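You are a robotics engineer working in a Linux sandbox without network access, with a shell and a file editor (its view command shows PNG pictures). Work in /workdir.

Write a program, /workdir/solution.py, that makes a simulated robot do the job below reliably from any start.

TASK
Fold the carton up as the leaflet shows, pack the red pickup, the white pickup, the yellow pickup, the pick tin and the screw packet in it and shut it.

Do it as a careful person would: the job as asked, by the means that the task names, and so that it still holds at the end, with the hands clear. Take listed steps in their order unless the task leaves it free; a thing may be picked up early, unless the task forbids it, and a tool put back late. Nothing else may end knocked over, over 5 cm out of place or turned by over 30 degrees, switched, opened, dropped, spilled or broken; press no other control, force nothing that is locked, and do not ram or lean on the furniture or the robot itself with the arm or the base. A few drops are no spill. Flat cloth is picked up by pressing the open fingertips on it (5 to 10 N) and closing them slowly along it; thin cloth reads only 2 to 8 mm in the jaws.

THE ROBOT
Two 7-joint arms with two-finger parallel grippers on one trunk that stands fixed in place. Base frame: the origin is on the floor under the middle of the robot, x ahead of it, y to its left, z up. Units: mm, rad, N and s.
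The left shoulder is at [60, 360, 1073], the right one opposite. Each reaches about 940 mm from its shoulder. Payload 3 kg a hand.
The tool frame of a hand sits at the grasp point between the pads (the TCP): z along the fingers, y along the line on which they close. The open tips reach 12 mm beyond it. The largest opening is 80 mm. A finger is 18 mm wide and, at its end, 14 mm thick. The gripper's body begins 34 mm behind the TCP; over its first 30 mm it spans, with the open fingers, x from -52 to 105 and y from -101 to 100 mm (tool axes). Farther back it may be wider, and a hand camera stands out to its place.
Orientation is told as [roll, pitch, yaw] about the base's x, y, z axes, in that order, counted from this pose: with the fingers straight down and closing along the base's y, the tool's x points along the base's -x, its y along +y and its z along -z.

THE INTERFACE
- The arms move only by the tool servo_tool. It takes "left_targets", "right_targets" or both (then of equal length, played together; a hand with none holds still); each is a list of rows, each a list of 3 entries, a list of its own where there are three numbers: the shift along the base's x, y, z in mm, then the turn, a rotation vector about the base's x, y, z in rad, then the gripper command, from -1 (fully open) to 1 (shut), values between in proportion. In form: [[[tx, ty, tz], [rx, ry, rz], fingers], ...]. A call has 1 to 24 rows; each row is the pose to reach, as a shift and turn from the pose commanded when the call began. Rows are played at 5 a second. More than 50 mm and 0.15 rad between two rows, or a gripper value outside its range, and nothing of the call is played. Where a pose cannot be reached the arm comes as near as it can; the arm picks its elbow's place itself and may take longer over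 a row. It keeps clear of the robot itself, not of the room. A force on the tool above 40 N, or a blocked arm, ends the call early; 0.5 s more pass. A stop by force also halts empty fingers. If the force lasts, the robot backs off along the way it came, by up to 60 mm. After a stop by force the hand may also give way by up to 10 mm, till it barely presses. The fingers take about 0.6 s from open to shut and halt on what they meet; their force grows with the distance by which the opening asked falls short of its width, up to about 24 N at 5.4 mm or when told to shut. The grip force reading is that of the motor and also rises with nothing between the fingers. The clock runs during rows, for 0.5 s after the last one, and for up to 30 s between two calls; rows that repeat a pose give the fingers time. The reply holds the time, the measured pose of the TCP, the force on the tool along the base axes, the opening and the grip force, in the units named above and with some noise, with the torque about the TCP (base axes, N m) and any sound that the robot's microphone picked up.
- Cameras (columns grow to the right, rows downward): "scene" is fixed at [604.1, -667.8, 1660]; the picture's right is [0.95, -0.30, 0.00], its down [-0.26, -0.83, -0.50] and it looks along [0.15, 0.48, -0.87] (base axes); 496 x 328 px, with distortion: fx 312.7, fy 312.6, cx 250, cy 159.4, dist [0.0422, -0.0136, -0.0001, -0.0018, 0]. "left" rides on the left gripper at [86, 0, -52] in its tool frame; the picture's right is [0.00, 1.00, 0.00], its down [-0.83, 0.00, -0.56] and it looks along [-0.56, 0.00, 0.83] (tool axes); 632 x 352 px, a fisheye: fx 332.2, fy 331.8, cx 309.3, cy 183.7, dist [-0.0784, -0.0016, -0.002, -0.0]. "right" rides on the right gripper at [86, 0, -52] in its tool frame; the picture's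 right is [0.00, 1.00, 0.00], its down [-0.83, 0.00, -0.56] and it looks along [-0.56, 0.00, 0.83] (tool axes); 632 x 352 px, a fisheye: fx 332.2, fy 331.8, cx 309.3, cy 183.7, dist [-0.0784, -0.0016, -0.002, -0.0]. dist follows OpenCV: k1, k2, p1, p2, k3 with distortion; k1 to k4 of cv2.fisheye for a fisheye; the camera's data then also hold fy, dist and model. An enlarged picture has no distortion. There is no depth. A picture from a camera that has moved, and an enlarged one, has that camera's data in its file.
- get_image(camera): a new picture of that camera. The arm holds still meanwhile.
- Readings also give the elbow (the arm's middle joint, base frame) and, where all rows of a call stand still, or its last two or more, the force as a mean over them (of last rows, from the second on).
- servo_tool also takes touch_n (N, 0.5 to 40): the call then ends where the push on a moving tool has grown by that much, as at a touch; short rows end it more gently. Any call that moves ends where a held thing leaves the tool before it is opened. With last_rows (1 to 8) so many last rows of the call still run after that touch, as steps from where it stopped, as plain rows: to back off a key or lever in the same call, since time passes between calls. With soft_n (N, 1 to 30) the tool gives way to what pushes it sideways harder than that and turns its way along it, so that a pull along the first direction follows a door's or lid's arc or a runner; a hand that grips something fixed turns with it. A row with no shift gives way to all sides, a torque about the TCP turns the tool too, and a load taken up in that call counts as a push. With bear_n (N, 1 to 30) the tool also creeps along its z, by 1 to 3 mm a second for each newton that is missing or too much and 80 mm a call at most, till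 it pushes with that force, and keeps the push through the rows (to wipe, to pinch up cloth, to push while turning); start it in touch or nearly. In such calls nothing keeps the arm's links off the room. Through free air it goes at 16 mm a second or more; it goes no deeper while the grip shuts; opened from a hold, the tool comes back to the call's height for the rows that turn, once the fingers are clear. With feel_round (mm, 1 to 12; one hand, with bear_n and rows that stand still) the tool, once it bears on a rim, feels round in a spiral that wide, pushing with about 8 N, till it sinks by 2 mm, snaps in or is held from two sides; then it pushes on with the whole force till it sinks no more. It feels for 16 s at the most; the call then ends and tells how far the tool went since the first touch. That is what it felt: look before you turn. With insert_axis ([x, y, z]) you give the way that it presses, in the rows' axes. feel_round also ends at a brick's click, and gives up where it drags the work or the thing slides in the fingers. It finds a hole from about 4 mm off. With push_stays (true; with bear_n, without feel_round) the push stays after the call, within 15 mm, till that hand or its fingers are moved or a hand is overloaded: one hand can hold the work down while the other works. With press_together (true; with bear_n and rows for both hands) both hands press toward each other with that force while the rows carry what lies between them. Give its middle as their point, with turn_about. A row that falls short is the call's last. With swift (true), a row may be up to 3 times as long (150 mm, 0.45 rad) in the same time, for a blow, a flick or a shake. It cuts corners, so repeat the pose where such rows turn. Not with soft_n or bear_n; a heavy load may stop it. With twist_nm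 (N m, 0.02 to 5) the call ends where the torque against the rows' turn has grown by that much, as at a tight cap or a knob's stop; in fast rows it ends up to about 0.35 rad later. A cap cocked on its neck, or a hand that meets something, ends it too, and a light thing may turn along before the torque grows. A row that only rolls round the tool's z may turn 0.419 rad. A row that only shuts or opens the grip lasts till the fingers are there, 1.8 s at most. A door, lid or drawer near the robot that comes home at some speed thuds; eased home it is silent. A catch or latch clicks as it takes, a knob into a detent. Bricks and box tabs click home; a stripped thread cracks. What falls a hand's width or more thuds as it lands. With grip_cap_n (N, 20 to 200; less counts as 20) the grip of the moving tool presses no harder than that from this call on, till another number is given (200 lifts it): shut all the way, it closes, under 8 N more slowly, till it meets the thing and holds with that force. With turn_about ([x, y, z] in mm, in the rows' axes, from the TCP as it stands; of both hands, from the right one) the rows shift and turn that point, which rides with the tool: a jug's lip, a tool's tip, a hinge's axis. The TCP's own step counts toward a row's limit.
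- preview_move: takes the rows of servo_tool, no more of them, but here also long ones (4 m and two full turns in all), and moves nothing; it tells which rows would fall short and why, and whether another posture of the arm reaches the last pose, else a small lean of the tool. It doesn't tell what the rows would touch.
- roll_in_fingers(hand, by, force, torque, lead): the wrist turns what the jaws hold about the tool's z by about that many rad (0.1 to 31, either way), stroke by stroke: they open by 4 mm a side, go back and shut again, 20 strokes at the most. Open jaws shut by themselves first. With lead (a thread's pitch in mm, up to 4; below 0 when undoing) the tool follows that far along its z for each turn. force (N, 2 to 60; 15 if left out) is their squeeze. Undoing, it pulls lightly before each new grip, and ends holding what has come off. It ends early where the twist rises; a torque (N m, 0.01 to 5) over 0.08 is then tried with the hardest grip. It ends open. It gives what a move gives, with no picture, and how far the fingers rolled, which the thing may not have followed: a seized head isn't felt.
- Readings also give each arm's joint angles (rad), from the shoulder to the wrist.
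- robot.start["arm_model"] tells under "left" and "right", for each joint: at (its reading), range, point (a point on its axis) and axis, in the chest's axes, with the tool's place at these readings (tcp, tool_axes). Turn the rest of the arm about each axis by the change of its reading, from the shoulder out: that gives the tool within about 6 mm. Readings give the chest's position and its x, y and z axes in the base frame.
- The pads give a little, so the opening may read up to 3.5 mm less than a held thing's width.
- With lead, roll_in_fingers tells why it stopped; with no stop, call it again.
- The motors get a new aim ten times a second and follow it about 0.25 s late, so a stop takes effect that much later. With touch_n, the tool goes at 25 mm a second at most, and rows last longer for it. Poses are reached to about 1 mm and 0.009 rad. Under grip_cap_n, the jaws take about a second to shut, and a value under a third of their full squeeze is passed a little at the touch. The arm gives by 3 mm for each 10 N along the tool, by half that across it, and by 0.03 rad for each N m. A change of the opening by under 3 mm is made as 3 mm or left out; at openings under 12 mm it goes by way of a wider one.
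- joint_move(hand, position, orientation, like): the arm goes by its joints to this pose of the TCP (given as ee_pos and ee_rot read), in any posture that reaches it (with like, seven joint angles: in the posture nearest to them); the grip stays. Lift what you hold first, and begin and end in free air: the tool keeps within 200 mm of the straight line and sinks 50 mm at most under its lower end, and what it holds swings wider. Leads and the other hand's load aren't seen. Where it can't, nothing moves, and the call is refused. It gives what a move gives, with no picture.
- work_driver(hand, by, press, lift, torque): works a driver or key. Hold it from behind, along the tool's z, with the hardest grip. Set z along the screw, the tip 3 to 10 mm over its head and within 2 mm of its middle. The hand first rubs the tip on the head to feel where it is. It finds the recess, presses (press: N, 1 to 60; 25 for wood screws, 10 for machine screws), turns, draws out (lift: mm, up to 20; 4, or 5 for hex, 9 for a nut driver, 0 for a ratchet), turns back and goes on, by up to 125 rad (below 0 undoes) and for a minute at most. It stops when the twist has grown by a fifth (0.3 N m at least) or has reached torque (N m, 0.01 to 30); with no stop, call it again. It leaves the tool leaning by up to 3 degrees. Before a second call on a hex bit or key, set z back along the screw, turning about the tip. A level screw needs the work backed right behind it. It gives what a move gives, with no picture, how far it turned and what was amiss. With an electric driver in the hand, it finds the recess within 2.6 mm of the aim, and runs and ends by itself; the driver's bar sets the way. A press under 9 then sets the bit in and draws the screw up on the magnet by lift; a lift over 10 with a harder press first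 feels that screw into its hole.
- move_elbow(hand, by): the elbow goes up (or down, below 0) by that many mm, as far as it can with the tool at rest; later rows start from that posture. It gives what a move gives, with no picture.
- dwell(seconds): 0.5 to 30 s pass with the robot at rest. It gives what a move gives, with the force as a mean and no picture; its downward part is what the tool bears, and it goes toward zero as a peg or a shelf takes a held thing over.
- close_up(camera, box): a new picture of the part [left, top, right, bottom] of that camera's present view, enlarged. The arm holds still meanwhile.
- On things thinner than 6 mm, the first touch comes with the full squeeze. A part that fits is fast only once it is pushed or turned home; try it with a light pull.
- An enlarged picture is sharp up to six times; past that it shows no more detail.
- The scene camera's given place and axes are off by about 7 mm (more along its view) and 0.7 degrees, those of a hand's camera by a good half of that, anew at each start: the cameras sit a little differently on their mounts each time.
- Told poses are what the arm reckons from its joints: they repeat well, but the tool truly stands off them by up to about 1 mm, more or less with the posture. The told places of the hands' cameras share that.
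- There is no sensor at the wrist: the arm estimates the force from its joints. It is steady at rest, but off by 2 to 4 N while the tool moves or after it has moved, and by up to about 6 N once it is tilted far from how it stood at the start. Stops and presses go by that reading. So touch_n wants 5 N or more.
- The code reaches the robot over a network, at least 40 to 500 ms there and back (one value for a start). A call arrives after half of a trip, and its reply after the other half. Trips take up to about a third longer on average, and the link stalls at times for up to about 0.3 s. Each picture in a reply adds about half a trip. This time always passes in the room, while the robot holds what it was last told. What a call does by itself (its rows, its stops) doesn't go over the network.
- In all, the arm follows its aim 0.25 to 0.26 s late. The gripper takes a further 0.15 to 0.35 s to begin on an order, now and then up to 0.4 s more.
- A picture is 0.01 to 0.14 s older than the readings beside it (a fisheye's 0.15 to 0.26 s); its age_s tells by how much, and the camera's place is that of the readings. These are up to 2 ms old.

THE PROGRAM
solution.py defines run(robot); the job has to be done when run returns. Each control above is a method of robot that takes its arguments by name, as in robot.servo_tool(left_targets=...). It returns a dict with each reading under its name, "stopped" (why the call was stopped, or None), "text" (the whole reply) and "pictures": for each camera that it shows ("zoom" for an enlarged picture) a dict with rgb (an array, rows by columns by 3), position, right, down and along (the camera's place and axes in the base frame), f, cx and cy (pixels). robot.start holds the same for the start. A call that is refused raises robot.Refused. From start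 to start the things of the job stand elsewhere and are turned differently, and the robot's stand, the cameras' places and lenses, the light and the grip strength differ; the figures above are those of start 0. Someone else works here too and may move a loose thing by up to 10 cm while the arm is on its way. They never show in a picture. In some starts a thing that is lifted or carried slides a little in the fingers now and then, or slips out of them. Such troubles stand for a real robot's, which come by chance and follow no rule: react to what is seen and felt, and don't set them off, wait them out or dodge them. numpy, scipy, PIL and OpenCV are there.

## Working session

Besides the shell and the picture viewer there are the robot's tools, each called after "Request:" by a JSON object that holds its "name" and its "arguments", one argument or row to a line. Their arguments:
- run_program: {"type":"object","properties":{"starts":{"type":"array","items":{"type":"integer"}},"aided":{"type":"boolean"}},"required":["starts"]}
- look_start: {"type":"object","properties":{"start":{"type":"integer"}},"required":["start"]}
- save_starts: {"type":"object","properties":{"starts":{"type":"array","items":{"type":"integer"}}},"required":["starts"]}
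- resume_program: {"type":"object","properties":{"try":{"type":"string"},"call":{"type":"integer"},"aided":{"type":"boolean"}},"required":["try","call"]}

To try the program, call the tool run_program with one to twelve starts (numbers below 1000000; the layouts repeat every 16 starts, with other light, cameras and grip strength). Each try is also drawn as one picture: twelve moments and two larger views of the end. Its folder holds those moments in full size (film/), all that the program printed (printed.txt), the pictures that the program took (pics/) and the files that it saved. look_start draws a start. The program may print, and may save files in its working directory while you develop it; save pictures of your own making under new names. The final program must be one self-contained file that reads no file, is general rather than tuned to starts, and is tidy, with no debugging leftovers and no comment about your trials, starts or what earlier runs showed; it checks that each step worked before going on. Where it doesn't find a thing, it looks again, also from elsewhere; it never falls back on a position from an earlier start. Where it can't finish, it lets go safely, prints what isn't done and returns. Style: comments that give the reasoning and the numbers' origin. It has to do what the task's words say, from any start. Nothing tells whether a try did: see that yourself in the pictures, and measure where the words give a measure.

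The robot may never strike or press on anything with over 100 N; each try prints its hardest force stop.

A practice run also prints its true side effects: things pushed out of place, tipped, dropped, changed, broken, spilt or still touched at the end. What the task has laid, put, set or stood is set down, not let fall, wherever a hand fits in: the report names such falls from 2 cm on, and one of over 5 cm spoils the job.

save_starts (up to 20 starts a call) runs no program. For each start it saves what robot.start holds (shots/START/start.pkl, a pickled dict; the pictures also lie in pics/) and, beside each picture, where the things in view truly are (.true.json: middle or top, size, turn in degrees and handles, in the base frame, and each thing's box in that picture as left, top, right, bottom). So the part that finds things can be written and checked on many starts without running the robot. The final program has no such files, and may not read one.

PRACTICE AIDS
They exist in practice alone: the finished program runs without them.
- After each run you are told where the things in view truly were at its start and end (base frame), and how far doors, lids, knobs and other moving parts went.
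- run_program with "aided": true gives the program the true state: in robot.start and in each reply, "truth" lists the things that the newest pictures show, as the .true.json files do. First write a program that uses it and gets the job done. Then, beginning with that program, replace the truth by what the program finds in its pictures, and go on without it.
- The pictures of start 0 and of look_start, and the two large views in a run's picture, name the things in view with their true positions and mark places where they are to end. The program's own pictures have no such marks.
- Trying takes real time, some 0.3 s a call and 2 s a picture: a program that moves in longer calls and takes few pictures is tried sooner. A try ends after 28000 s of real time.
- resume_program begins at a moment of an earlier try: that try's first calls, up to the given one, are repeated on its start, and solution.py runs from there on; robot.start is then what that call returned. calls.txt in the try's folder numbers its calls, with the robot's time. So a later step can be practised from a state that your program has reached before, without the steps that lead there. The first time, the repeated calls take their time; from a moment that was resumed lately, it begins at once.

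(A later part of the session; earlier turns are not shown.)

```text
truly, parts that move: carton right side turns from 90 (shut) to 0 (open) degrees: 0 at the start, 0 to 138.4 on the way, 78.7 at the end; carton right back ear turns from 90 (shut) to 0 (open) degrees: 0 at the start, -4.7 to 135.1 on the way, 82.4 at the end; carton back wall turns from 90 (shut) to 0 (open) degrees: -0 at the start, -0.7 to 3.4 on the way, 0 at the end; carton right front ear turns from 90 (shut) to 0 (open) degrees: -0 at the start, -4.6 to 128 on the way, 79.2 at the end; carton front wall turns from 90 (shut) to 0 (open) degrees: -0 at the start, -1.3 to 94 on the way, 51.5 at the end; carton right lid wing turns from 90 (shut) to 0 (open) degrees: 0 at the start, 0 to 0 on the way, -0 at the end; carton wall top turns from 90 (shut) to 0 (open) degrees: -0 at the start, -0.6 to 98.6 on the way, 57.1 at the end; carton lid turns from 90 (shut) to 0 (open) degrees: 0 at the start, -0.1 to 3.2 on the way, -0 at the end
Trouble with rolling the front wall over: stopped in row 3 (left hand): the force on the tool passed its limit at 40 N.
Trouble with rolling the front wall over: stopped in row 2 (left hand): the force on the tool passed its limit at 41 N.
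Trouble with rolling the front wall over: stopped in row 3 (left hand): the force on the tool passed its limit at 41 N.
Trouble with rolling the front wall over: stopped in row 3 (left hand): the force on the tool passed its limit at 43 N.
Trouble with rolling the front wall over: stopped in row 3 (left hand): the force on the tool passed its limit at 42 N.
Taking a step again after trouble with rolling the front wall over (stopped in row 3 (left hand): the force on the tool passed its limit at 42 N).
Trouble with rolling the front wall over: stopped in row 3 (left hand): the force on the tool passed its limit at 44 N.
Trouble with rolling the front wall over: stopped in row 3 (left hand): the force on the tool passed its limit at 40 N.
Trouble with rolling the front wall over: stopped in row 3 (left hand): the force on the tool passed its limit at 40 N.
Trouble with rolling the front wall over: stopped in row 3 (left hand): the force on the tool passed its limit at 42 N.
Trouble with rolling the front wall over: stopped in row 3 (left hand): the force on the tool passed its limit at 42 N.
Trouble with rolling the front wall over: stopped in row 3 (left hand): the force on the tool passed its limit at 40 N.
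Gave up: rolling the front wall over (stopped in row 3 (left hand): the force on the tool passed its limit at 40 N). Not done: the front wall; the back wall; the lid's wings and flap; packing; shutting the lid.

start 52: the program ran to its end; ended at 1135 s after 532 calls; force stops 0; side effects: none; picture: runs/099_start52/film.png
truly, at the start (base frame, mm): carton middle [731.0, -166.0, 741.0], turned -164.0 degrees; red pickup middle [822.0, 235.0, 758.0], turned -70.0 degrees; carton inside top [732.0, -168.0, 743.0], turned -164.0 degrees; white pickup middle [768.0, 211.0, 758.0], turned -79.0 degrees; yellow pickup middle [714.0, 188.0, 758.0], turned -72.0 degrees; pick tin middle [631.0, 212.0, 757.0], turned -64.0 degrees; screw packet middle [652.0, 135.0, 757.0], turned -80.0 degrees; carton right side middle [625.0, -197.0, 741.0], turned to 0.0 degrees (shut 90.0, open 0.0); carton right back ear middle [656.0, -303.0, 741.0], turned to 0.0 degrees (shut 90.0, open 0.0); carton right front ear middle [593.0, -89.0, 741.0], turned to -0.0 degrees (shut 90.0, open 0.0); packing board middle [723.0, 197.0, 744.0], turned -74.0 degrees; grey t-shirt middle [715.0, 456.0, 781.0], its own corners (two of the hem, then the upper outer ends) [[579.0, 500.0, 742.0], [715.0, 474.0, 741.0], [629.0, 379.0, 743.0], [645.0, 534.0, 741.0]], the middle of its top edge [854.0, 447.0, 749.0], 13% lying open; carton back wall middle [763.0, -273.0, 741.0], turned to -0.0 degrees (shut 90.0, open 0.0); carton front wall middle [700.0, -59.0, 741.0], turned to -0.0 degrees (shut 90.0, open 0.0); carton right lid wing middle [696.0, -406.0, 741.0], turned to 0.0 degrees (shut 90.0, open 0.0); carton wall top middle [692.0, -32.0, 741.0], turned to -0.0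 degrees (shut 90.0, open 0.0)
truly, at the end (base frame, mm): carton middle [626.0, -130.0, 741.0], turned -179.0 degrees; red pickup middle [584.0, -101.0, 752.0], turned -90.0 degrees; carton inside top [626.0, -131.0, 743.0], turned -179.0 degrees; white pickup middle [623.0, -99.0, 752.0], turned -89.0 degrees; yellow pickup middle [664.0, -101.0, 752.0], turned -90.0 degrees; pick tin middle [653.0, -175.0, 751.0], turned -24.0 degrees; screw packet middle [586.0, -173.0, 751.0], turned -90.0 degrees; packing board middle [723.0, 197.0, 744.0], turned -74.0 degrees; carton wall top middle [624.0, -46.0, 791.0], turned to 89.3 degrees (shut 90.0, open 0.0); carton front wall middle [624.0, -43.0, 766.0], turned to 89.4 degrees (shut 90.0, open 0.0); carton inner wall middle [624.0, -50.0, 766.0], turned to 89.9 degrees (shut 90.0, open 0.0); grey t-shirt middle [715.0, 456.0, 781.0], its own corners (two of the hem, then the upper outer ends) [[579.0, 500.0, 742.0], [715.0, 474.0, 741.0], [629.0, 379.0, 743.0], [645.0, 534.0, 741.0]], the middle of its top edge [854.0, 447.0, 749.0], 13% lying open; carton right side middle [539.0, -131.0, 766.0], turned to 89.5 degrees (shut 90.0, open 0.0); carton right lid wing middle [546.0, -135.0, 770.0], turned to 97.1 degrees (shut 90.0, open 0.0); carton lid middle [626.0, -137.0, 789.0], turned to 93.8 degrees (shut 90.0, open 0.0); carton right back ear middle [568.0, -214.0, 766.0], turned to 89.5 degrees (shut 90.0, open 0.0)
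truly, parts that move: carton right side turns from 90 (shut) to 0 (open) degrees: 0 at the start, 0 to 140.1 on the way, 89.5 at the end; carton right back ear turns from 90 (shut) to 0 (open) degrees: 0 at the start, -6.9 to 167.3 on the way, 89.5 at the end; carton right front ear turns from 90 (shut) to 0 (open) degrees: -0 at the start, -6.8 to 127.6 on the way, 89.6 at the end; carton back wall turns from 90 (shut) to 0 (open) degrees: -0 at the start, -1.4 to 90.7 on the way, 87.5 at the end; carton front wall turns from 90 (shut) to 0 (open) degrees: -0 at the start, -1.4 to 93.8 on the way, 89.4 at the end; carton right lid wing turns from 90 (shut) to 0 (open) degrees: 0 at the start, 0 to 170.5 on the way, 97.1 at the end; carton wall top turns from 90 (shut) to 0 (open) degrees: -0 at the start, -0.6 to 98.8 on the way, 89.3 at the end; carton inner wall turns from 90 (shut) to 0 (open) degrees: 0 at the start, 0 to 108.4 on the way, 89.9 at the end
The carton is folded, packed and shut.

start 54: the program ran to its end; ended at 1136 s after 552 calls; force stops 0; side effects: none; picture: runs/099_start54/film.png
truly, at the start (base frame, mm): carton middle [697.0, -191.0, 741.0], turned -150.0 degrees; red pickup middle [822.0, 212.0, 758.0], turned -70.0 degrees; carton inside top [697.0, -192.0, 743.0], turned -150.0 degrees; white pickup middle [769.0, 189.0, 758.0], turned -79.0 degrees; yellow pickup middle [715.0, 165.0, 758.0], turned -72.0 degrees; pick tin middle [631.0, 190.0, 757.0], turned -64.0 degrees; screw packet middle [653.0, 113.0, 757.0], turned -80.0 degrees; carton right front ear middle [544.0, -150.0, 741.0], turned to -0.0 degrees (shut 90.0, open 0.0); carton right side middle [601.0, -247.0, 741.0], turned to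 0.0 degrees (shut 90.0, open 0.0); carton front wall middle [640.0, -95.0, 741.0], turned to -0.0 degrees (shut 90.0, open 0.0); carton right back ear middle [657.0, -342.0, 741.0], turned to 0.0 degrees (shut 90.0, open 0.0); carton wall top middle [626.0, -71.0, 741.0], turned to -0.0 degrees (shut 90.0, open 0.0); carton inner wall middle [612.0, -47.0, 741.0], turned to -0.0 degrees (shut 90.0, open 0.0); carton back wall middle [753.0, -287.0, 741.0], turned to -0.0 degrees (shut 90.0, open 0.0); packing board middle [724.0, 174.0, 744.0], turned -74.0 degrees; carton left front ear middle [735.0, -38.0, 741.0], turned to -0.0 degrees (shut 90.0, open 0.0)
truly, at the end (base frame, mm): carton middle [625.0, -129.0, 741.0], turned 180.0 degrees; red pickup middle [584.0, -102.0, 752.0], turned -89.0 degrees; carton inside top [625.0, -130.0, 743.0], turned 180.0 degrees; white pickup middle [625.0, -98.0, 752.0], turned -89.0 degrees; yellow pickup middle [665.0, -103.0, 752.0], turned -90.0 degrees; pick tin middle [655.0, -176.0, 751.0], turned -27.0 degrees; screw packet middle [585.0, -173.0, 751.0], turned -90.0 degrees; packing board middle [724.0, 174.0, 744.0], turned -74.0 degrees; carton wall top middle [625.0, -45.0, 791.0], turned to 90.2 degrees (shut 90.0, open 0.0); carton front wall middle [625.0, -42.0, 766.0], turned to 89.4 degrees (shut 90.0, open 0.0); carton inner wall middle [625.0, -49.0, 766.0], turned to 88.9 degrees (shut 90.0, open 0.0); carton lid flap middle [625.0, -53.0, 770.0], turned to 87.0 degrees (shut 90.0, open 0.0); grey t-shirt middle [715.0, 456.0, 781.0], its own corners (two of the hem, then the upper outer ends) [[579.0, 500.0, 742.0], [715.0, 474.0, 741.0], [629.0, 379.0, 743.0], [645.0, 534.0, 741.0]], the middle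 of its top edge [854.0, 447.0, 749.0], 13% lying open; carton right side middle [539.0, -128.0, 766.0], turned to 90.4 degrees (shut 90.0, open 0.0); carton right lid wing middle [545.0, -132.0, 771.0], turned to 97.5 degrees (shut 90.0, open 0.0); carton lid middle [625.0, -136.0, 790.0], turned to 92.7 degrees (shut 90.0, open 0.0)
truly, parts that move: carton right front ear turns from 90 (shut) to 0 (open) degrees: -0 at the start, -7.3 to 127 on the way, 89.6 at the end; carton right side turns from 90 (shut) to 0 (open) degrees: 0 at the start, 0 to 140.4 on the way, 90.4 at the end; carton front wall turns from 90 (shut) to 0 (open) degrees: -0 at the start, -1.1 to 93.8 on the way, 89.4 at the end; carton right back ear turns from 90 (shut) to 0 (open) degrees: 0 at the start, -7.5 to 164.5 on the way, 89.5 at the end; carton wall top turns from 90 (shut) to 0 (open) degrees: -0 at the start, -0.6 to 98.8 on the way, 90.2 at the end; carton inner wall turns from 90 (shut) to 0 (open) degrees: -0 at the start, -0 to 108 on the way, 88.9 at the end; carton back wall turns from 90 (shut) to 0 (open) degrees: -0 at the start, -0.5 to 90.7 on the way, 87.5 at the end; carton left front ear turns from 90 (shut) to 0 (open) degrees: -0 at the start, -16.4 to 127.5 on the way, 89.6 at the end
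Trouble with packing the pick tin: it is not in the fingers.
The carton is folded, packed and shut.

start 55: the program ran to its end; ended at 1031 s after 535 calls; force stops 0; side effects: none; picture: runs/099_start55/film.png
truly, at the start (base frame, mm): carton middle [696.0, -274.0, 741.0], turned -154.0 degrees; red pickup middle [820.0, 141.0, 758.0], turned -87.0 degrees; carton inside top [697.0, -275.0, 743.0], turned -154.0 degrees; white pickup middle [762.0, 134.0, 758.0], turned -96.0 degrees; yellow pickup middle [704.0, 127.0, 758.0], turned -89.0 degrees; pick tin middle [631.0, 175.0, 757.0], turned -81.0 degrees; screw packet middle [629.0, 95.0, 757.0], turned -97.0 degrees; carton right front ear middle [548.0, -220.0, 741.0], turned to -0.0 degrees (shut 90.0, open 0.0); carton right side middle [596.0, -322.0, 741.0], turned to 0.0 degrees (shut 90.0, open 0.0); carton front wall middle [648.0, -173.0, 741.0], turned to -0.0 degrees (shut 90.0, open 0.0); carton wall top middle [636.0, -148.0, 741.0], turned to -0.0 degrees (shut 90.0, open 0.0); carton inner wall middle [624.0, -123.0, 741.0], turned to 0.0 degrees (shut 90.0, open 0.0); grey t-shirt middle [715.0, 356.0, 781.0], its own corners (two of the hem, then the upper outer ends) [[579.0, 400.0, 742.0], [715.0, 374.0, 741.0], [629.0, 279.0, 743.0], [645.0, 435.0, 741.0]], the middle of its top edge [854.0, 347.0, 749.0], 13% lying open; carton right back ear middle [644.0, -422.0, 741.0], turned to 0.0 degrees (shut 90.0, open 0.0); packing board middle [715.0, 133.0, 744.0], turned -91.0 degrees; carton left front ear middle [748.0, -124.0, 741.0], turned to -0.0 degrees (shut 90.0, open 0.0)
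truly, at the end (base frame, mm): carton middle [625.0, -129.0, 741.0], turned -180.0 degrees; red pickup middle [585.0, -103.0, 752.0], turned -89.0 degrees; carton inside top [625.0, -131.0, 743.0], turned -180.0 degrees; white pickup middle [625.0, -100.0, 752.0], turned -90.0 degrees; yellow pickup middle [665.0, -101.0, 752.0], turned -90.0 degrees; pick tin middle [656.0, -175.0, 751.0], turned -41.0 degrees; screw packet middle [587.0, -173.0, 751.0], turned -96.0 degrees; packing board middle [715.0, 133.0, 744.0], turned -91.0 degrees; grey t-shirt middle [715.0, 356.0, 781.0], its own corners (two of the hem, then the upper outer ends) [[579.0, 400.0, 742.0], [715.0, 374.0, 741.0], [629.0, 279.0, 743.0], [645.0, 435.0, 741.0]], the middle of its top edge [854.0, 347.0, 749.0], 13% lying open; carton wall top middle [625.0, -46.0, 791.0], turned to 90.0 degrees (shut 90.0, open 0.0); carton front wall middle [625.0, -42.0, 766.0], turned to 89.4 degrees (shut 90.0, open 0.0); carton inner wall middle [625.0, -49.0, 766.0], turned to 89.2 degrees (shut 90.0, open 0.0); carton right side middle [539.0, -130.0, 766.0], turned to 90.4 degrees (shut 90.0, open 0.0); carton right lid wing middle [545.0, -134.0, 771.0], turned to 96.7 degrees (shut 90.0, open 0.0); carton lid middle [625.0, -136.0, 790.0], turned to 92.6 degrees (shut 90.0, open 0.0); carton right back ear middle [567.0, -213.0, 766.0], turned to 89.5 degrees (shut 90.0, open 0.0)
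truly, parts that move: carton right front ear turns from 90 (shut) to 0 (open) degrees: -0 at the start, -7.4 to 127.7 on the way, 89.6 at the end; carton right side turns from 90 (shut) to 0 (open) degrees: 0 at the start, 0 to 140.3 on the way, 90.4 at the end; carton front wall turns from 90 (shut) to 0 (open) degrees: -0 at the start, -0.1 to 93.9 on the way, 89.4 at the end; carton wall top turns from 90 (shut) to 0 (open) degrees: -0 at the start, -0.6 to 98.6 on the way, 90 at the end; carton inner wall turns from 90 (shut) to 0 (open) degrees: 0 at the start, 0 to 107.4 on the way, 89.2 at the end; carton right back ear turns from 90 (shut) to 0 (open) degrees: 0 at the start, -7.5 to 162.9 on the way, 89.5 at the end; carton left front ear turns from 90 (shut) to 0 (open) degrees: -0 at the start, -16.7 to 117.8 on the way, 89.6 at the end; carton back wall turns from 90 (shut) to 0 (open) degrees: -0 at the start, -0.2 to 90.6 on the way, 87.5 at the end
The carton is folded, packed and shut.

start 56: the program ran to its end; ended at 1346 s after 624 calls; force stops 0; side effects: none; picture: runs/099_start56/film.png
truly, at the start (base frame, mm): carton middle [721.0, -164.0, 741.0], turned 173.0 degrees; red pickup middle [840.0, 157.0, 758.0], turned -94.0 degrees; carton inside top [720.0, -165.0, 743.0], turned 173.0 degrees; white pickup middle [781.0, 157.0, 758.0], turned -103.0 degrees; yellow pickup middle [723.0, 157.0, 758.0], turned -96.0 degrees; pick tin middle [656.0, 213.0, 757.0], turned -88.0 degrees; screw packet middle [645.0, 134.0, 757.0], turned -104.0 degrees; carton right side middle [610.0, -149.0, 741.0], turned to 0.0 degrees (shut 90.0, open 0.0); carton front wall middle [735.0, -53.0, 741.0], turned to -0.0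 degrees (shut 90.0, open 0.0); carton right front ear middle [625.0, -38.0, 741.0], turned to -0.0 degrees (shut 90.0, open 0.0); carton right back ear middle [596.0, -259.0, 741.0], turned to 0.0 degrees (shut 90.0, open 0.0); carton back wall middle [706.0, -274.0, 741.0], turned to -0.0 degrees (shut 90.0, open 0.0); carton wall top middle [739.0, -26.0, 741.0], turned to -0.0 degrees (shut 90.0, open 0.0); carton left side middle [831.0, -178.0, 741.0], turned to 0.0 degrees (shut 90.0, open 0.0); carton inner wall middle [742.0, 1.0, 741.0], turned to -0.0 degrees (shut 90.0, open 0.0); carton left front ear middle [845.0, -67.0, 741.0], turned to -0.0 degrees (shut 90.0, open 0.0)
truly, at the end (base frame, mm): carton middle [626.0, -129.0, 741.0], turned -180.0 degrees; red pickup middle [583.0, -102.0, 752.0], turned -90.0 degrees; carton inside top [626.0, -131.0, 743.0], turned -180.0 degrees; white pickup middle [623.0, -100.0, 752.0], turned -90.0 degrees; yellow pickup middle [665.0, -102.0, 752.0], turned -90.0 degrees; pick tin middle [655.0, -176.0, 751.0], turned -41.0 degrees; screw packet middle [586.0, -172.0, 751.0], turned -89.0 degrees; packing board middle [735.0, 162.0, 744.0], turned -98.0 degrees; carton wall top middle [625.0, -46.0, 791.0], turned to 90.0 degrees (shut 90.0, open 0.0); carton front wall middle [625.0, -42.0, 766.0], turned to 89.4 degrees (shut 90.0, open 0.0); carton inner wall middle [625.0, -50.0, 766.0], turned to 89.2 degrees (shut 90.0, open 0.0); grey t-shirt middle [715.0, 456.0, 781.0], its own corners (two of the hem, then the upper outer ends) [[579.0, 500.0, 742.0], [715.0, 474.0, 741.0], [629.0, 379.0, 743.0], [645.0, 535.0, 741.0]], the middle of its top edge [854.0, 447.0, 749.0], 13% lying open; carton right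 side middle [539.0, -129.0, 766.0], turned to 89.7 degrees (shut 90.0, open 0.0); carton right lid wing middle [546.0, -134.0, 770.0], turned to 97.6 degrees (shut 90.0, open 0.0); carton lid middle [626.0, -136.0, 789.0], turned to 93.4 degrees (shut 90.0, open 0.0); carton right back ear middle [567.0, -213.0, 766.0], turned to 89.4 degrees (shut 90.0, open 0.0)
truly, parts that move: carton right side turns from 90 (shut) to 0 (open) degrees: 0 at the start, 0 to 141.5 on the way, 89.7 at the end; carton front wall turns from 90 (shut) to 0 (open) degrees: -0 at the start, -1.4 to 94 on the way, 89.4 at the end; carton right front ear turns from 90 (shut) to 0 (open) degrees: -0 at the start, -9.5 to 122.9 on the way, 89.6 at the end; carton right back ear turns from 90 (shut) to 0 (open) degrees: 0 at the start, -9.6 to 164.7 on the way, 89.4 at the end; carton back wall turns from 90 (shut) to 0 (open) degrees: -0 at the start, -1 to 90.6 on the way, 87.5 at the end; carton wall top turns from 90 (shut) to 0 (open) degrees: -0 at the start, -0.6 to 98.6 on the way, 90 at the end; carton left side turns from 90 (shut) to 0 (open) degrees: 0 at the start, -0.1 to 144 on the way, 91 at the end; carton inner wall turns from 90 (shut) to 0 (open) degrees: -0 at the start, -0 to 108.9 on the way, 89.2 at the end
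Trouble with packing the yellow pickup: it slipped out of the fingers.
Trouble with packing the white pickup: it is not in the fingers.
Trouble with packing the pick tin: it slipped out of the fingers.
The carton is folded, packed and shut.

start 57: the program ran to its end; ended at 1164 s after 551 calls; force stops 0; side effects: none; picture: runs/099_start57/film.png
truly, at the start (base frame, mm): carton middle [722.0, -211.0, 741.0], turned -162.0 degrees; red pickup middle [820.0, 116.0, 758.0], turned -74.0 degrees; carton inside top [722.0, -212.0, 743.0], turned -162.0 degrees; white pickup middle [765.0, 96.0, 758.0], turned -83.0 degrees; yellow pickup middle [710.0, 77.0, 758.0], turned -76.0 degrees; pick tin middle [628.0, 107.0, 757.0], turned -68.0 degrees; screw packet middle [644.0, 28.0, 757.0], turned -84.0 degrees; carton right side middle [616.0, -246.0, 741.0], turned to 0.0 degrees (shut 90.0, open 0.0); carton right front ear middle [581.0, -139.0, 741.0], turned to -0.0 degrees (shut 90.0, open 0.0); carton right back ear middle [651.0, -351.0, 741.0], turned to 0.0 degrees (shut 90.0, open 0.0); carton front wall middle [687.0, -105.0, 741.0], turned to -0.0 degrees (shut 90.0, open 0.0); carton wall top middle [678.0, -79.0, 741.0], turned to -0.0 degrees (shut 90.0, open 0.0); carton back wall middle [757.0, -317.0, 741.0], turned to -0.0 degrees (shut 90.0, open 0.0); carton inner wall middle [669.0, -53.0, 741.0], turned to -0.0 degrees (shut 90.0, open 0.0); grey t-shirt middle [715.0, 356.0, 781.0], its own corners (two of the hem, then the upper outer ends) [[579.0, 400.0, 742.0], [715.0, 374.0, 741.0], [629.0, 279.0, 743.0], [645.0, 434.0, 741.0]], the middle of its top edge [854.0, 347.0, 749.0], 13% lying open; carton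 right lid wing middle [695.0, -452.0, 741.0], turned to 0.0 degrees (shut 90.0, open 0.0)
truly, at the end (base frame, mm): carton middle [625.0, -130.0, 741.0], turned -179.0 degrees; red pickup middle [584.0, -103.0, 752.0], turned -89.0 degrees; carton inside top [625.0, -131.0, 743.0], turned -179.0 degrees; white pickup middle [624.0, -100.0, 752.0], turned -89.0 degrees; yellow pickup middle [664.0, -103.0, 752.0], turned -90.0 degrees; pick tin middle [655.0, -176.0, 751.0], turned -24.0 degrees; screw packet middle [586.0, -174.0, 751.0], turned -89.0 degrees; grey t-shirt middle [715.0, 356.0, 781.0], its own corners (two of the hem, then the upper outer ends) [[579.0, 400.0, 742.0], [715.0, 374.0, 741.0], [629.0, 279.0, 743.0], [645.0, 434.0, 741.0]], the middle of its top edge [854.0, 347.0, 749.0], 13% lying open; carton wall top middle [623.0, -46.0, 791.0], turned to 89.8 degrees (shut 90.0, open 0.0); packing board middle [719.0, 78.0, 744.0], turned -76.0 degrees; carton front wall middle [623.0, -43.0, 766.0], turned to 89.4 degrees (shut 90.0, open 0.0); carton inner wall middle [623.0, -50.0, 766.0], turned to 89.4 degrees (shut 90.0, open 0.0); carton right side middle [539.0, -131.0, 766.0], turned to 90.7 degrees (shut 90.0, open 0.0); carton right lid wing middle [545.0, -135.0, 769.0], turned to 97.4 degrees (shut 90.0, open 0.0); carton lid middle [625.0, -137.0, 788.0], turned to 94.2 degrees (shut 90.0, open 0.0); carton right back ear middle [568.0, -214.0, 766.0], turned to 89.5 degrees (shut 90.0, open 0.0)
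truly, parts that move: carton right side turns from 90 (shut) to 0 (open) degrees: 0 at the start, 0 to 139.1 on the way, 90.7 at the end; carton right front ear turns from 90 (shut) to 0 (open) degrees: -0 at the start, -5.6 to 122.9 on the way, 89.6 at the end; carton right back ear turns from 90 (shut) to 0 (open) degrees: 0 at the start, -5.7 to 162.9 on the way, 89.5 at the end; carton front wall turns from 90 (shut) to 0 (open) degrees: -0 at the start, -1.7 to 94.1 on the way, 89.4 at the end; carton wall top turns from 90 (shut) to 0 (open) degrees: -0 at the start, -0.6 to 96.4 on the way, 89.8 at the end; carton back wall turns from 90 (shut) to 0 (open) degrees: -0 at the start, -0.3 to 90.6 on the way, 87.6 at the end; carton inner wall turns from 90 (shut) to 0 (open) degrees: -0 at the start, -0 to 107 on the way, 89.4 at the end; carton right lid wing turns from 90 (shut) to 0 (open) degrees: 0 at the start, 0 to 170.8 on the way, 97.4 at the end
The carton is folded, packed and shut.

start 59: the program ran to its end; ended at 1121 s after 562 calls; force stops 0; side effects: none; picture: runs/099_start59/film.png
truly, at the start (base frame, mm): carton middle [758.0, -253.0, 741.0], turned 165.0 degrees; red pickup middle [610.0, 125.0, 758.0], turned 77.0 degrees; carton inside top [758.0, -255.0, 743.0], turned 165.0 degrees; white pickup middle [668.0, 116.0, 758.0], turned 68.0 degrees; yellow pickup middle [725.0, 106.0, 758.0], turned 75.0 degrees; pick tin middle [782.0, 40.0, 757.0], turned 83.0 degrees; screw packet middle [806.0, 117.0, 757.0], turned 67.0 degrees; carton right back ear middle [623.0, -332.0, 741.0], turned to 0.0 degrees (shut 90.0, open 0.0); carton right side middle [650.0, -225.0, 741.0], turned to 0.0 degrees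 (shut 90.0, open 0.0); carton right lid wing middle [604.0, -441.0, 741.0], turned to 0.0 degrees (shut 90.0, open 0.0); grey t-shirt middle [715.0, 356.0, 781.0], its own corners (two of the hem, then the upper outer ends) [[579.0, 400.0, 742.0], [715.0, 374.0, 741.0], [629.0, 279.0, 743.0], [645.0, 434.0, 741.0]], the middle of its top edge [854.0, 347.0, 749.0], 13% lying open; packing board middle [713.0, 104.0, 744.0], turned 73.0 degrees; carton right front ear middle [679.0, -116.0, 741.0], turned to -0.0 degrees (shut 90.0, open 0.0); carton back wall middle [730.0, -361.0, 741.0], turned to -0.0 degrees (shut 90.0, open 0.0); carton lid middle [703.0, -463.0, 741.0], turned to 0.0 degrees (shut 90.0, open 0.0); carton front wall middle [786.0, -145.0, 741.0], turned to -0.0 degrees (shut 90.0, open 0.0)
truly, at the end (base frame, mm): carton middle [628.0, -129.0, 741.0], turned 180.0 degrees; red pickup middle [583.0, -100.0, 752.0], turned 90.0 degrees; carton inside top [628.0, -131.0, 743.0], turned 180.0 degrees; white pickup middle [623.0, -97.0, 752.0], turned 90.0 degrees; yellow pickup middle [663.0, -100.0, 752.0], turned 90.0 degrees; pick tin middle [654.0, -174.0, 751.0], turned 121.0 degrees; screw packet middle [588.0, -170.0, 751.0], turned 90.0 degrees; grey t-shirt middle [715.0, 356.0, 781.0], its own corners (two of the hem, then the upper outer ends) [[579.0, 400.0, 742.0], [715.0, 374.0, 741.0], [629.0, 279.0, 743.0], [645.0, 434.0, 741.0]], the middle of its top edge [854.0, 347.0, 749.0], 13% lying open; packing board middle [713.0, 104.0, 744.0], turned 73.0 degrees; carton wall top middle [628.0, -46.0, 791.0], turned to 89.1 degrees (shut 90.0, open 0.0); carton front wall middle [628.0, -42.0, 766.0], turned to 89.4 degrees (shut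 90.0, open 0.0); carton lid flap middle [628.0, -54.0, 771.0], turned to 87.3 degrees (shut 90.0, open 0.0); carton inner wall middle [628.0, -50.0, 766.0], turned to 90.1 degrees (shut 90.0, open 0.0); carton right lid wing middle [548.0, -133.0, 772.0], turned to 97.5 degrees (shut 90.0, open 0.0); carton right side middle [541.0, -129.0, 766.0], turned to 89.2 degrees (shut 90.0, open 0.0); carton lid middle [628.0, -136.0, 791.0], turned to 92.3 degrees (shut 90.0, open 0.0)
truly, parts that move: carton right back ear turns from 90 (shut) to 0 (open) degrees: 0 at the start, -6.8 to 161.9 on the way, 89.4 at the end; carton right side turns from 90 (shut) to 0 (open) degrees: 0 at the start, 0 to 140.2 on the way, 89.2 at the end; carton right lid wing turns from 90 (shut) to 0 (open) degrees: 0 at the start, 0 to 170.7 on the way, 97.5 at the end; carton right front ear turns from 90 (shut) to 0 (open) degrees: -0 at the start, -6.7 to 124.6 on the way, 89.6 at the end; carton back wall turns from 90 (shut) to 0 (open) degrees: -0 at the start, -0.6 to 90.7 on the way, 87.4 at the end; carton lid turns from 90 (shut) to 0 (open) degrees: 0 at the start, -3 to 92.3 on the way, 92.3 at the end; carton front wall turns from 90 (shut) to 0 (open) degrees: -0 at the start, -0.4 to 94.1 on the way, 89.4 at the end; carton wall top turns from 90 (shut) to 0 (open) degrees: -0 at the start, -0.6 to 98.5 on the way, 89.1 at the end
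Trouble with packing the red pickup: it slipped out of the fingers.
The carton is folded, packed and shut.

start 63: the program ran to its end; ended at 1039 s after 540 calls; force stops 0; side effects: none; picture: runs/099_start63/film.png
truly, at the start (base frame, mm): carton middle [699.0, -319.0, 741.0], turned 163.0 degrees; red pickup middle [829.0, 23.0, 758.0], turned -86.0 degrees; carton inside top [699.0, -321.0, 743.0], turned 163.0 degrees; white pickup middle [771.0, 15.0, 758.0], turned -95.0 degrees; yellow pickup middle [713.0, 7.0, 758.0], turned -88.0 degrees; pick tin middle [640.0, 54.0, 757.0], turned -80.0 degrees; screw packet middle [639.0, -26.0, 757.0], turned -96.0 degrees; carton right side middle [593.0, -287.0, 741.0], turned to 0.0 degrees (shut 90.0, open 0.0); carton right back ear middle [561.0, -393.0, 741.0], turned to 0.0 degrees (shut 90.0, open 0.0); carton right front ear middle [626.0, -179.0, 741.0], turned to -0.0 degrees (shut 90.0, open 0.0); packing board middle [724.0, 13.0, 744.0], turned -90.0 degrees; carton right lid wing middle [538.0, -500.0, 741.0], turned to 0.0 degrees (shut 90.0, open 0.0); grey t-shirt middle [715.0, 306.0, 781.0], its own corners (two of the hem, then the upper outer ends) [[579.0, 350.0, 742.0], [715.0, 324.0, 741.0], [629.0, 229.0, 743.0], [645.0, 385.0, 741.0]], the middle of its top edge [854.0, 297.0, 749.0], 13% lying open; carton back wall middle [667.0, -426.0, 741.0], turned to -0.0 degrees (shut 90.0, open 0.0); carton front wall middle [732.0, -213.0, 741.0], turned to -0.0 degrees (shut 90.0, open 0.0); carton wall top middle [740.0, -186.0, 741.0], turned to -0.0 degrees (shut 90.0, open 0.0)
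truly, at the end (base frame, mm): carton middle [626.0, -172.0, 741.0], turned -180.0 degrees; red pickup middle [583.0, -144.0, 752.0], turned -90.0 degrees; carton inside top [626.0, -174.0, 743.0], turned -180.0 degrees; white pickup middle [625.0, -142.0, 752.0], turned -90.0 degrees; yellow pickup middle [664.0, -144.0, 752.0], turned -90.0 degrees; pick tin middle [655.0, -219.0, 751.0], turned -40.0 degrees; screw packet middle [585.0, -215.0, 751.0], turned -92.0 degrees; grey t-shirt middle [715.0, 306.0, 781.0], its own corners (two of the hem, then the upper outer ends) [[579.0, 350.0, 742.0], [715.0, 324.0, 741.0], [629.0, 229.0, 743.0], [645.0, 385.0, 741.0]], the middle of its top edge [854.0, 297.0, 749.0], 13% lying open; carton wall top middle [626.0, -88.0, 791.0], turned to 89.2 degrees (shut 90.0, open 0.0); packing board middle [724.0, 13.0, 744.0], turned -90.0 degrees; carton front wall middle [626.0, -85.0, 766.0], turned to 89.4 degrees (shut 90.0, open 0.0); carton right back ear middle [567.0, -255.0, 766.0], turned to 89.5 degrees (shut 90.0, open 0.0); carton lid flap middle [626.0, -97.0, 770.0], turned to 87.1 degrees (shut 90.0, open 0.0); carton back wall middle [626.0, -260.0, 766.0], turned to 87.4 degrees (shut 90.0, open 0.0); carton left back ear middle [684.0, -255.0, 765.0], turned to 89.5 degrees (shut 90.0, open 0.0)
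truly, parts that move: carton right side turns from 90 (shut) to 0 (open) degrees: 0 at the start, 0 to 139.7 on the way, 90.5 at the end; carton right back ear turns from 90 (shut) to 0 (open) degrees: 0 at the start, -6.7 to 164 on the way, 89.5 at the end; carton right front ear turns from 90 (shut) to 0 (open) degrees: -0 at the start, -6.5 to 127.4 on the way, 89.6 at the end; carton right lid wing turns from 90 (shut) to 0 (open) degrees: 0 at the start, 0 to 170.3 on the way, 96.9 at the end; carton back wall turns from 90 (shut) to 0 (open) degrees: -0 at the start, -0.7 to 90.7 on the way, 87.4 at the end; carton front wall turns from 90 (shut) to 0 (open) degrees: -0 at the start, -0.4 to 94.2 on the way, 89.4 at the end; carton wall top turns from 90 (shut) to 0 (open) degrees: -0 at the start, -0.5 to 98.5 on the way, 89.2 at the end; carton inner wall turns from 90 (shut) to 0 (open) degrees: 0 at the start, 0 to 108.1 on the way, 89.9 at the end
The carton is folded, packed and shut.
```

```bash
cd /workdir && ls runs | tail -15 && cmp solution.py final_099.py && echo same && cat runs/099_start51/printed.txt | grep -v wound | cut -c1-200 | head -100
```

```text
097_start35
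097_start36
098_start15
098_start17
098_start35
099_start48
099_start49
099_start51
099_start52
099_start54
099_start55
099_start56
099_start57
099_start59
099_start63
same
Trouble with rolling the front wall over: stopped in row 3 (left hand): the force on the tool passed its limit at 40 N.
Trouble with rolling the front wall over: stopped in row 2 (left hand): the force on the tool passed its limit at 41 N.
Trouble with rolling the front wall over: stopped in row 3 (left hand): the force on the tool passed its limit at 41 N.
Trouble with rolling the front wall over: stopped in row 3 (left hand): the force on the tool passed its limit at 43 N.
Trouble with rolling the front wall over: stopped in row 3 (left hand): the force on the tool passed its limit at 42 N.
Taking a step again after trouble with rolling the front wall over (stopped in row 3 (left hand): the force on the tool passed its limit at 42 N).
Trouble with rolling the front wall over: stopped in row 3 (left hand): the force on the tool passed its limit at 44 N.
Trouble with rolling the front wall over: stopped in row 3 (left hand): the force on the tool passed its limit at 40 N.
Trouble with rolling the front wall over: stopped in row 3 (left hand): the force on the tool passed its limit at 40 N.
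Trouble with rolling the front wall over: stopped in row 3 (left hand): the force on the tool passed its limit at 42 N.
Trouble with rolling the front wall over: stopped in row 3 (left hand): the force on the tool passed its limit at 42 N.
Trouble with rolling the front wall over: stopped in row 3 (left hand): the force on the tool passed its limit at 40 N.
Gave up: rolling the front wall over (stopped in row 3 (left hand): the force on the tool passed its limit at 40 N). Not done: the front wall; the back wall; the lid's wings and flap; packing; shuttin
```

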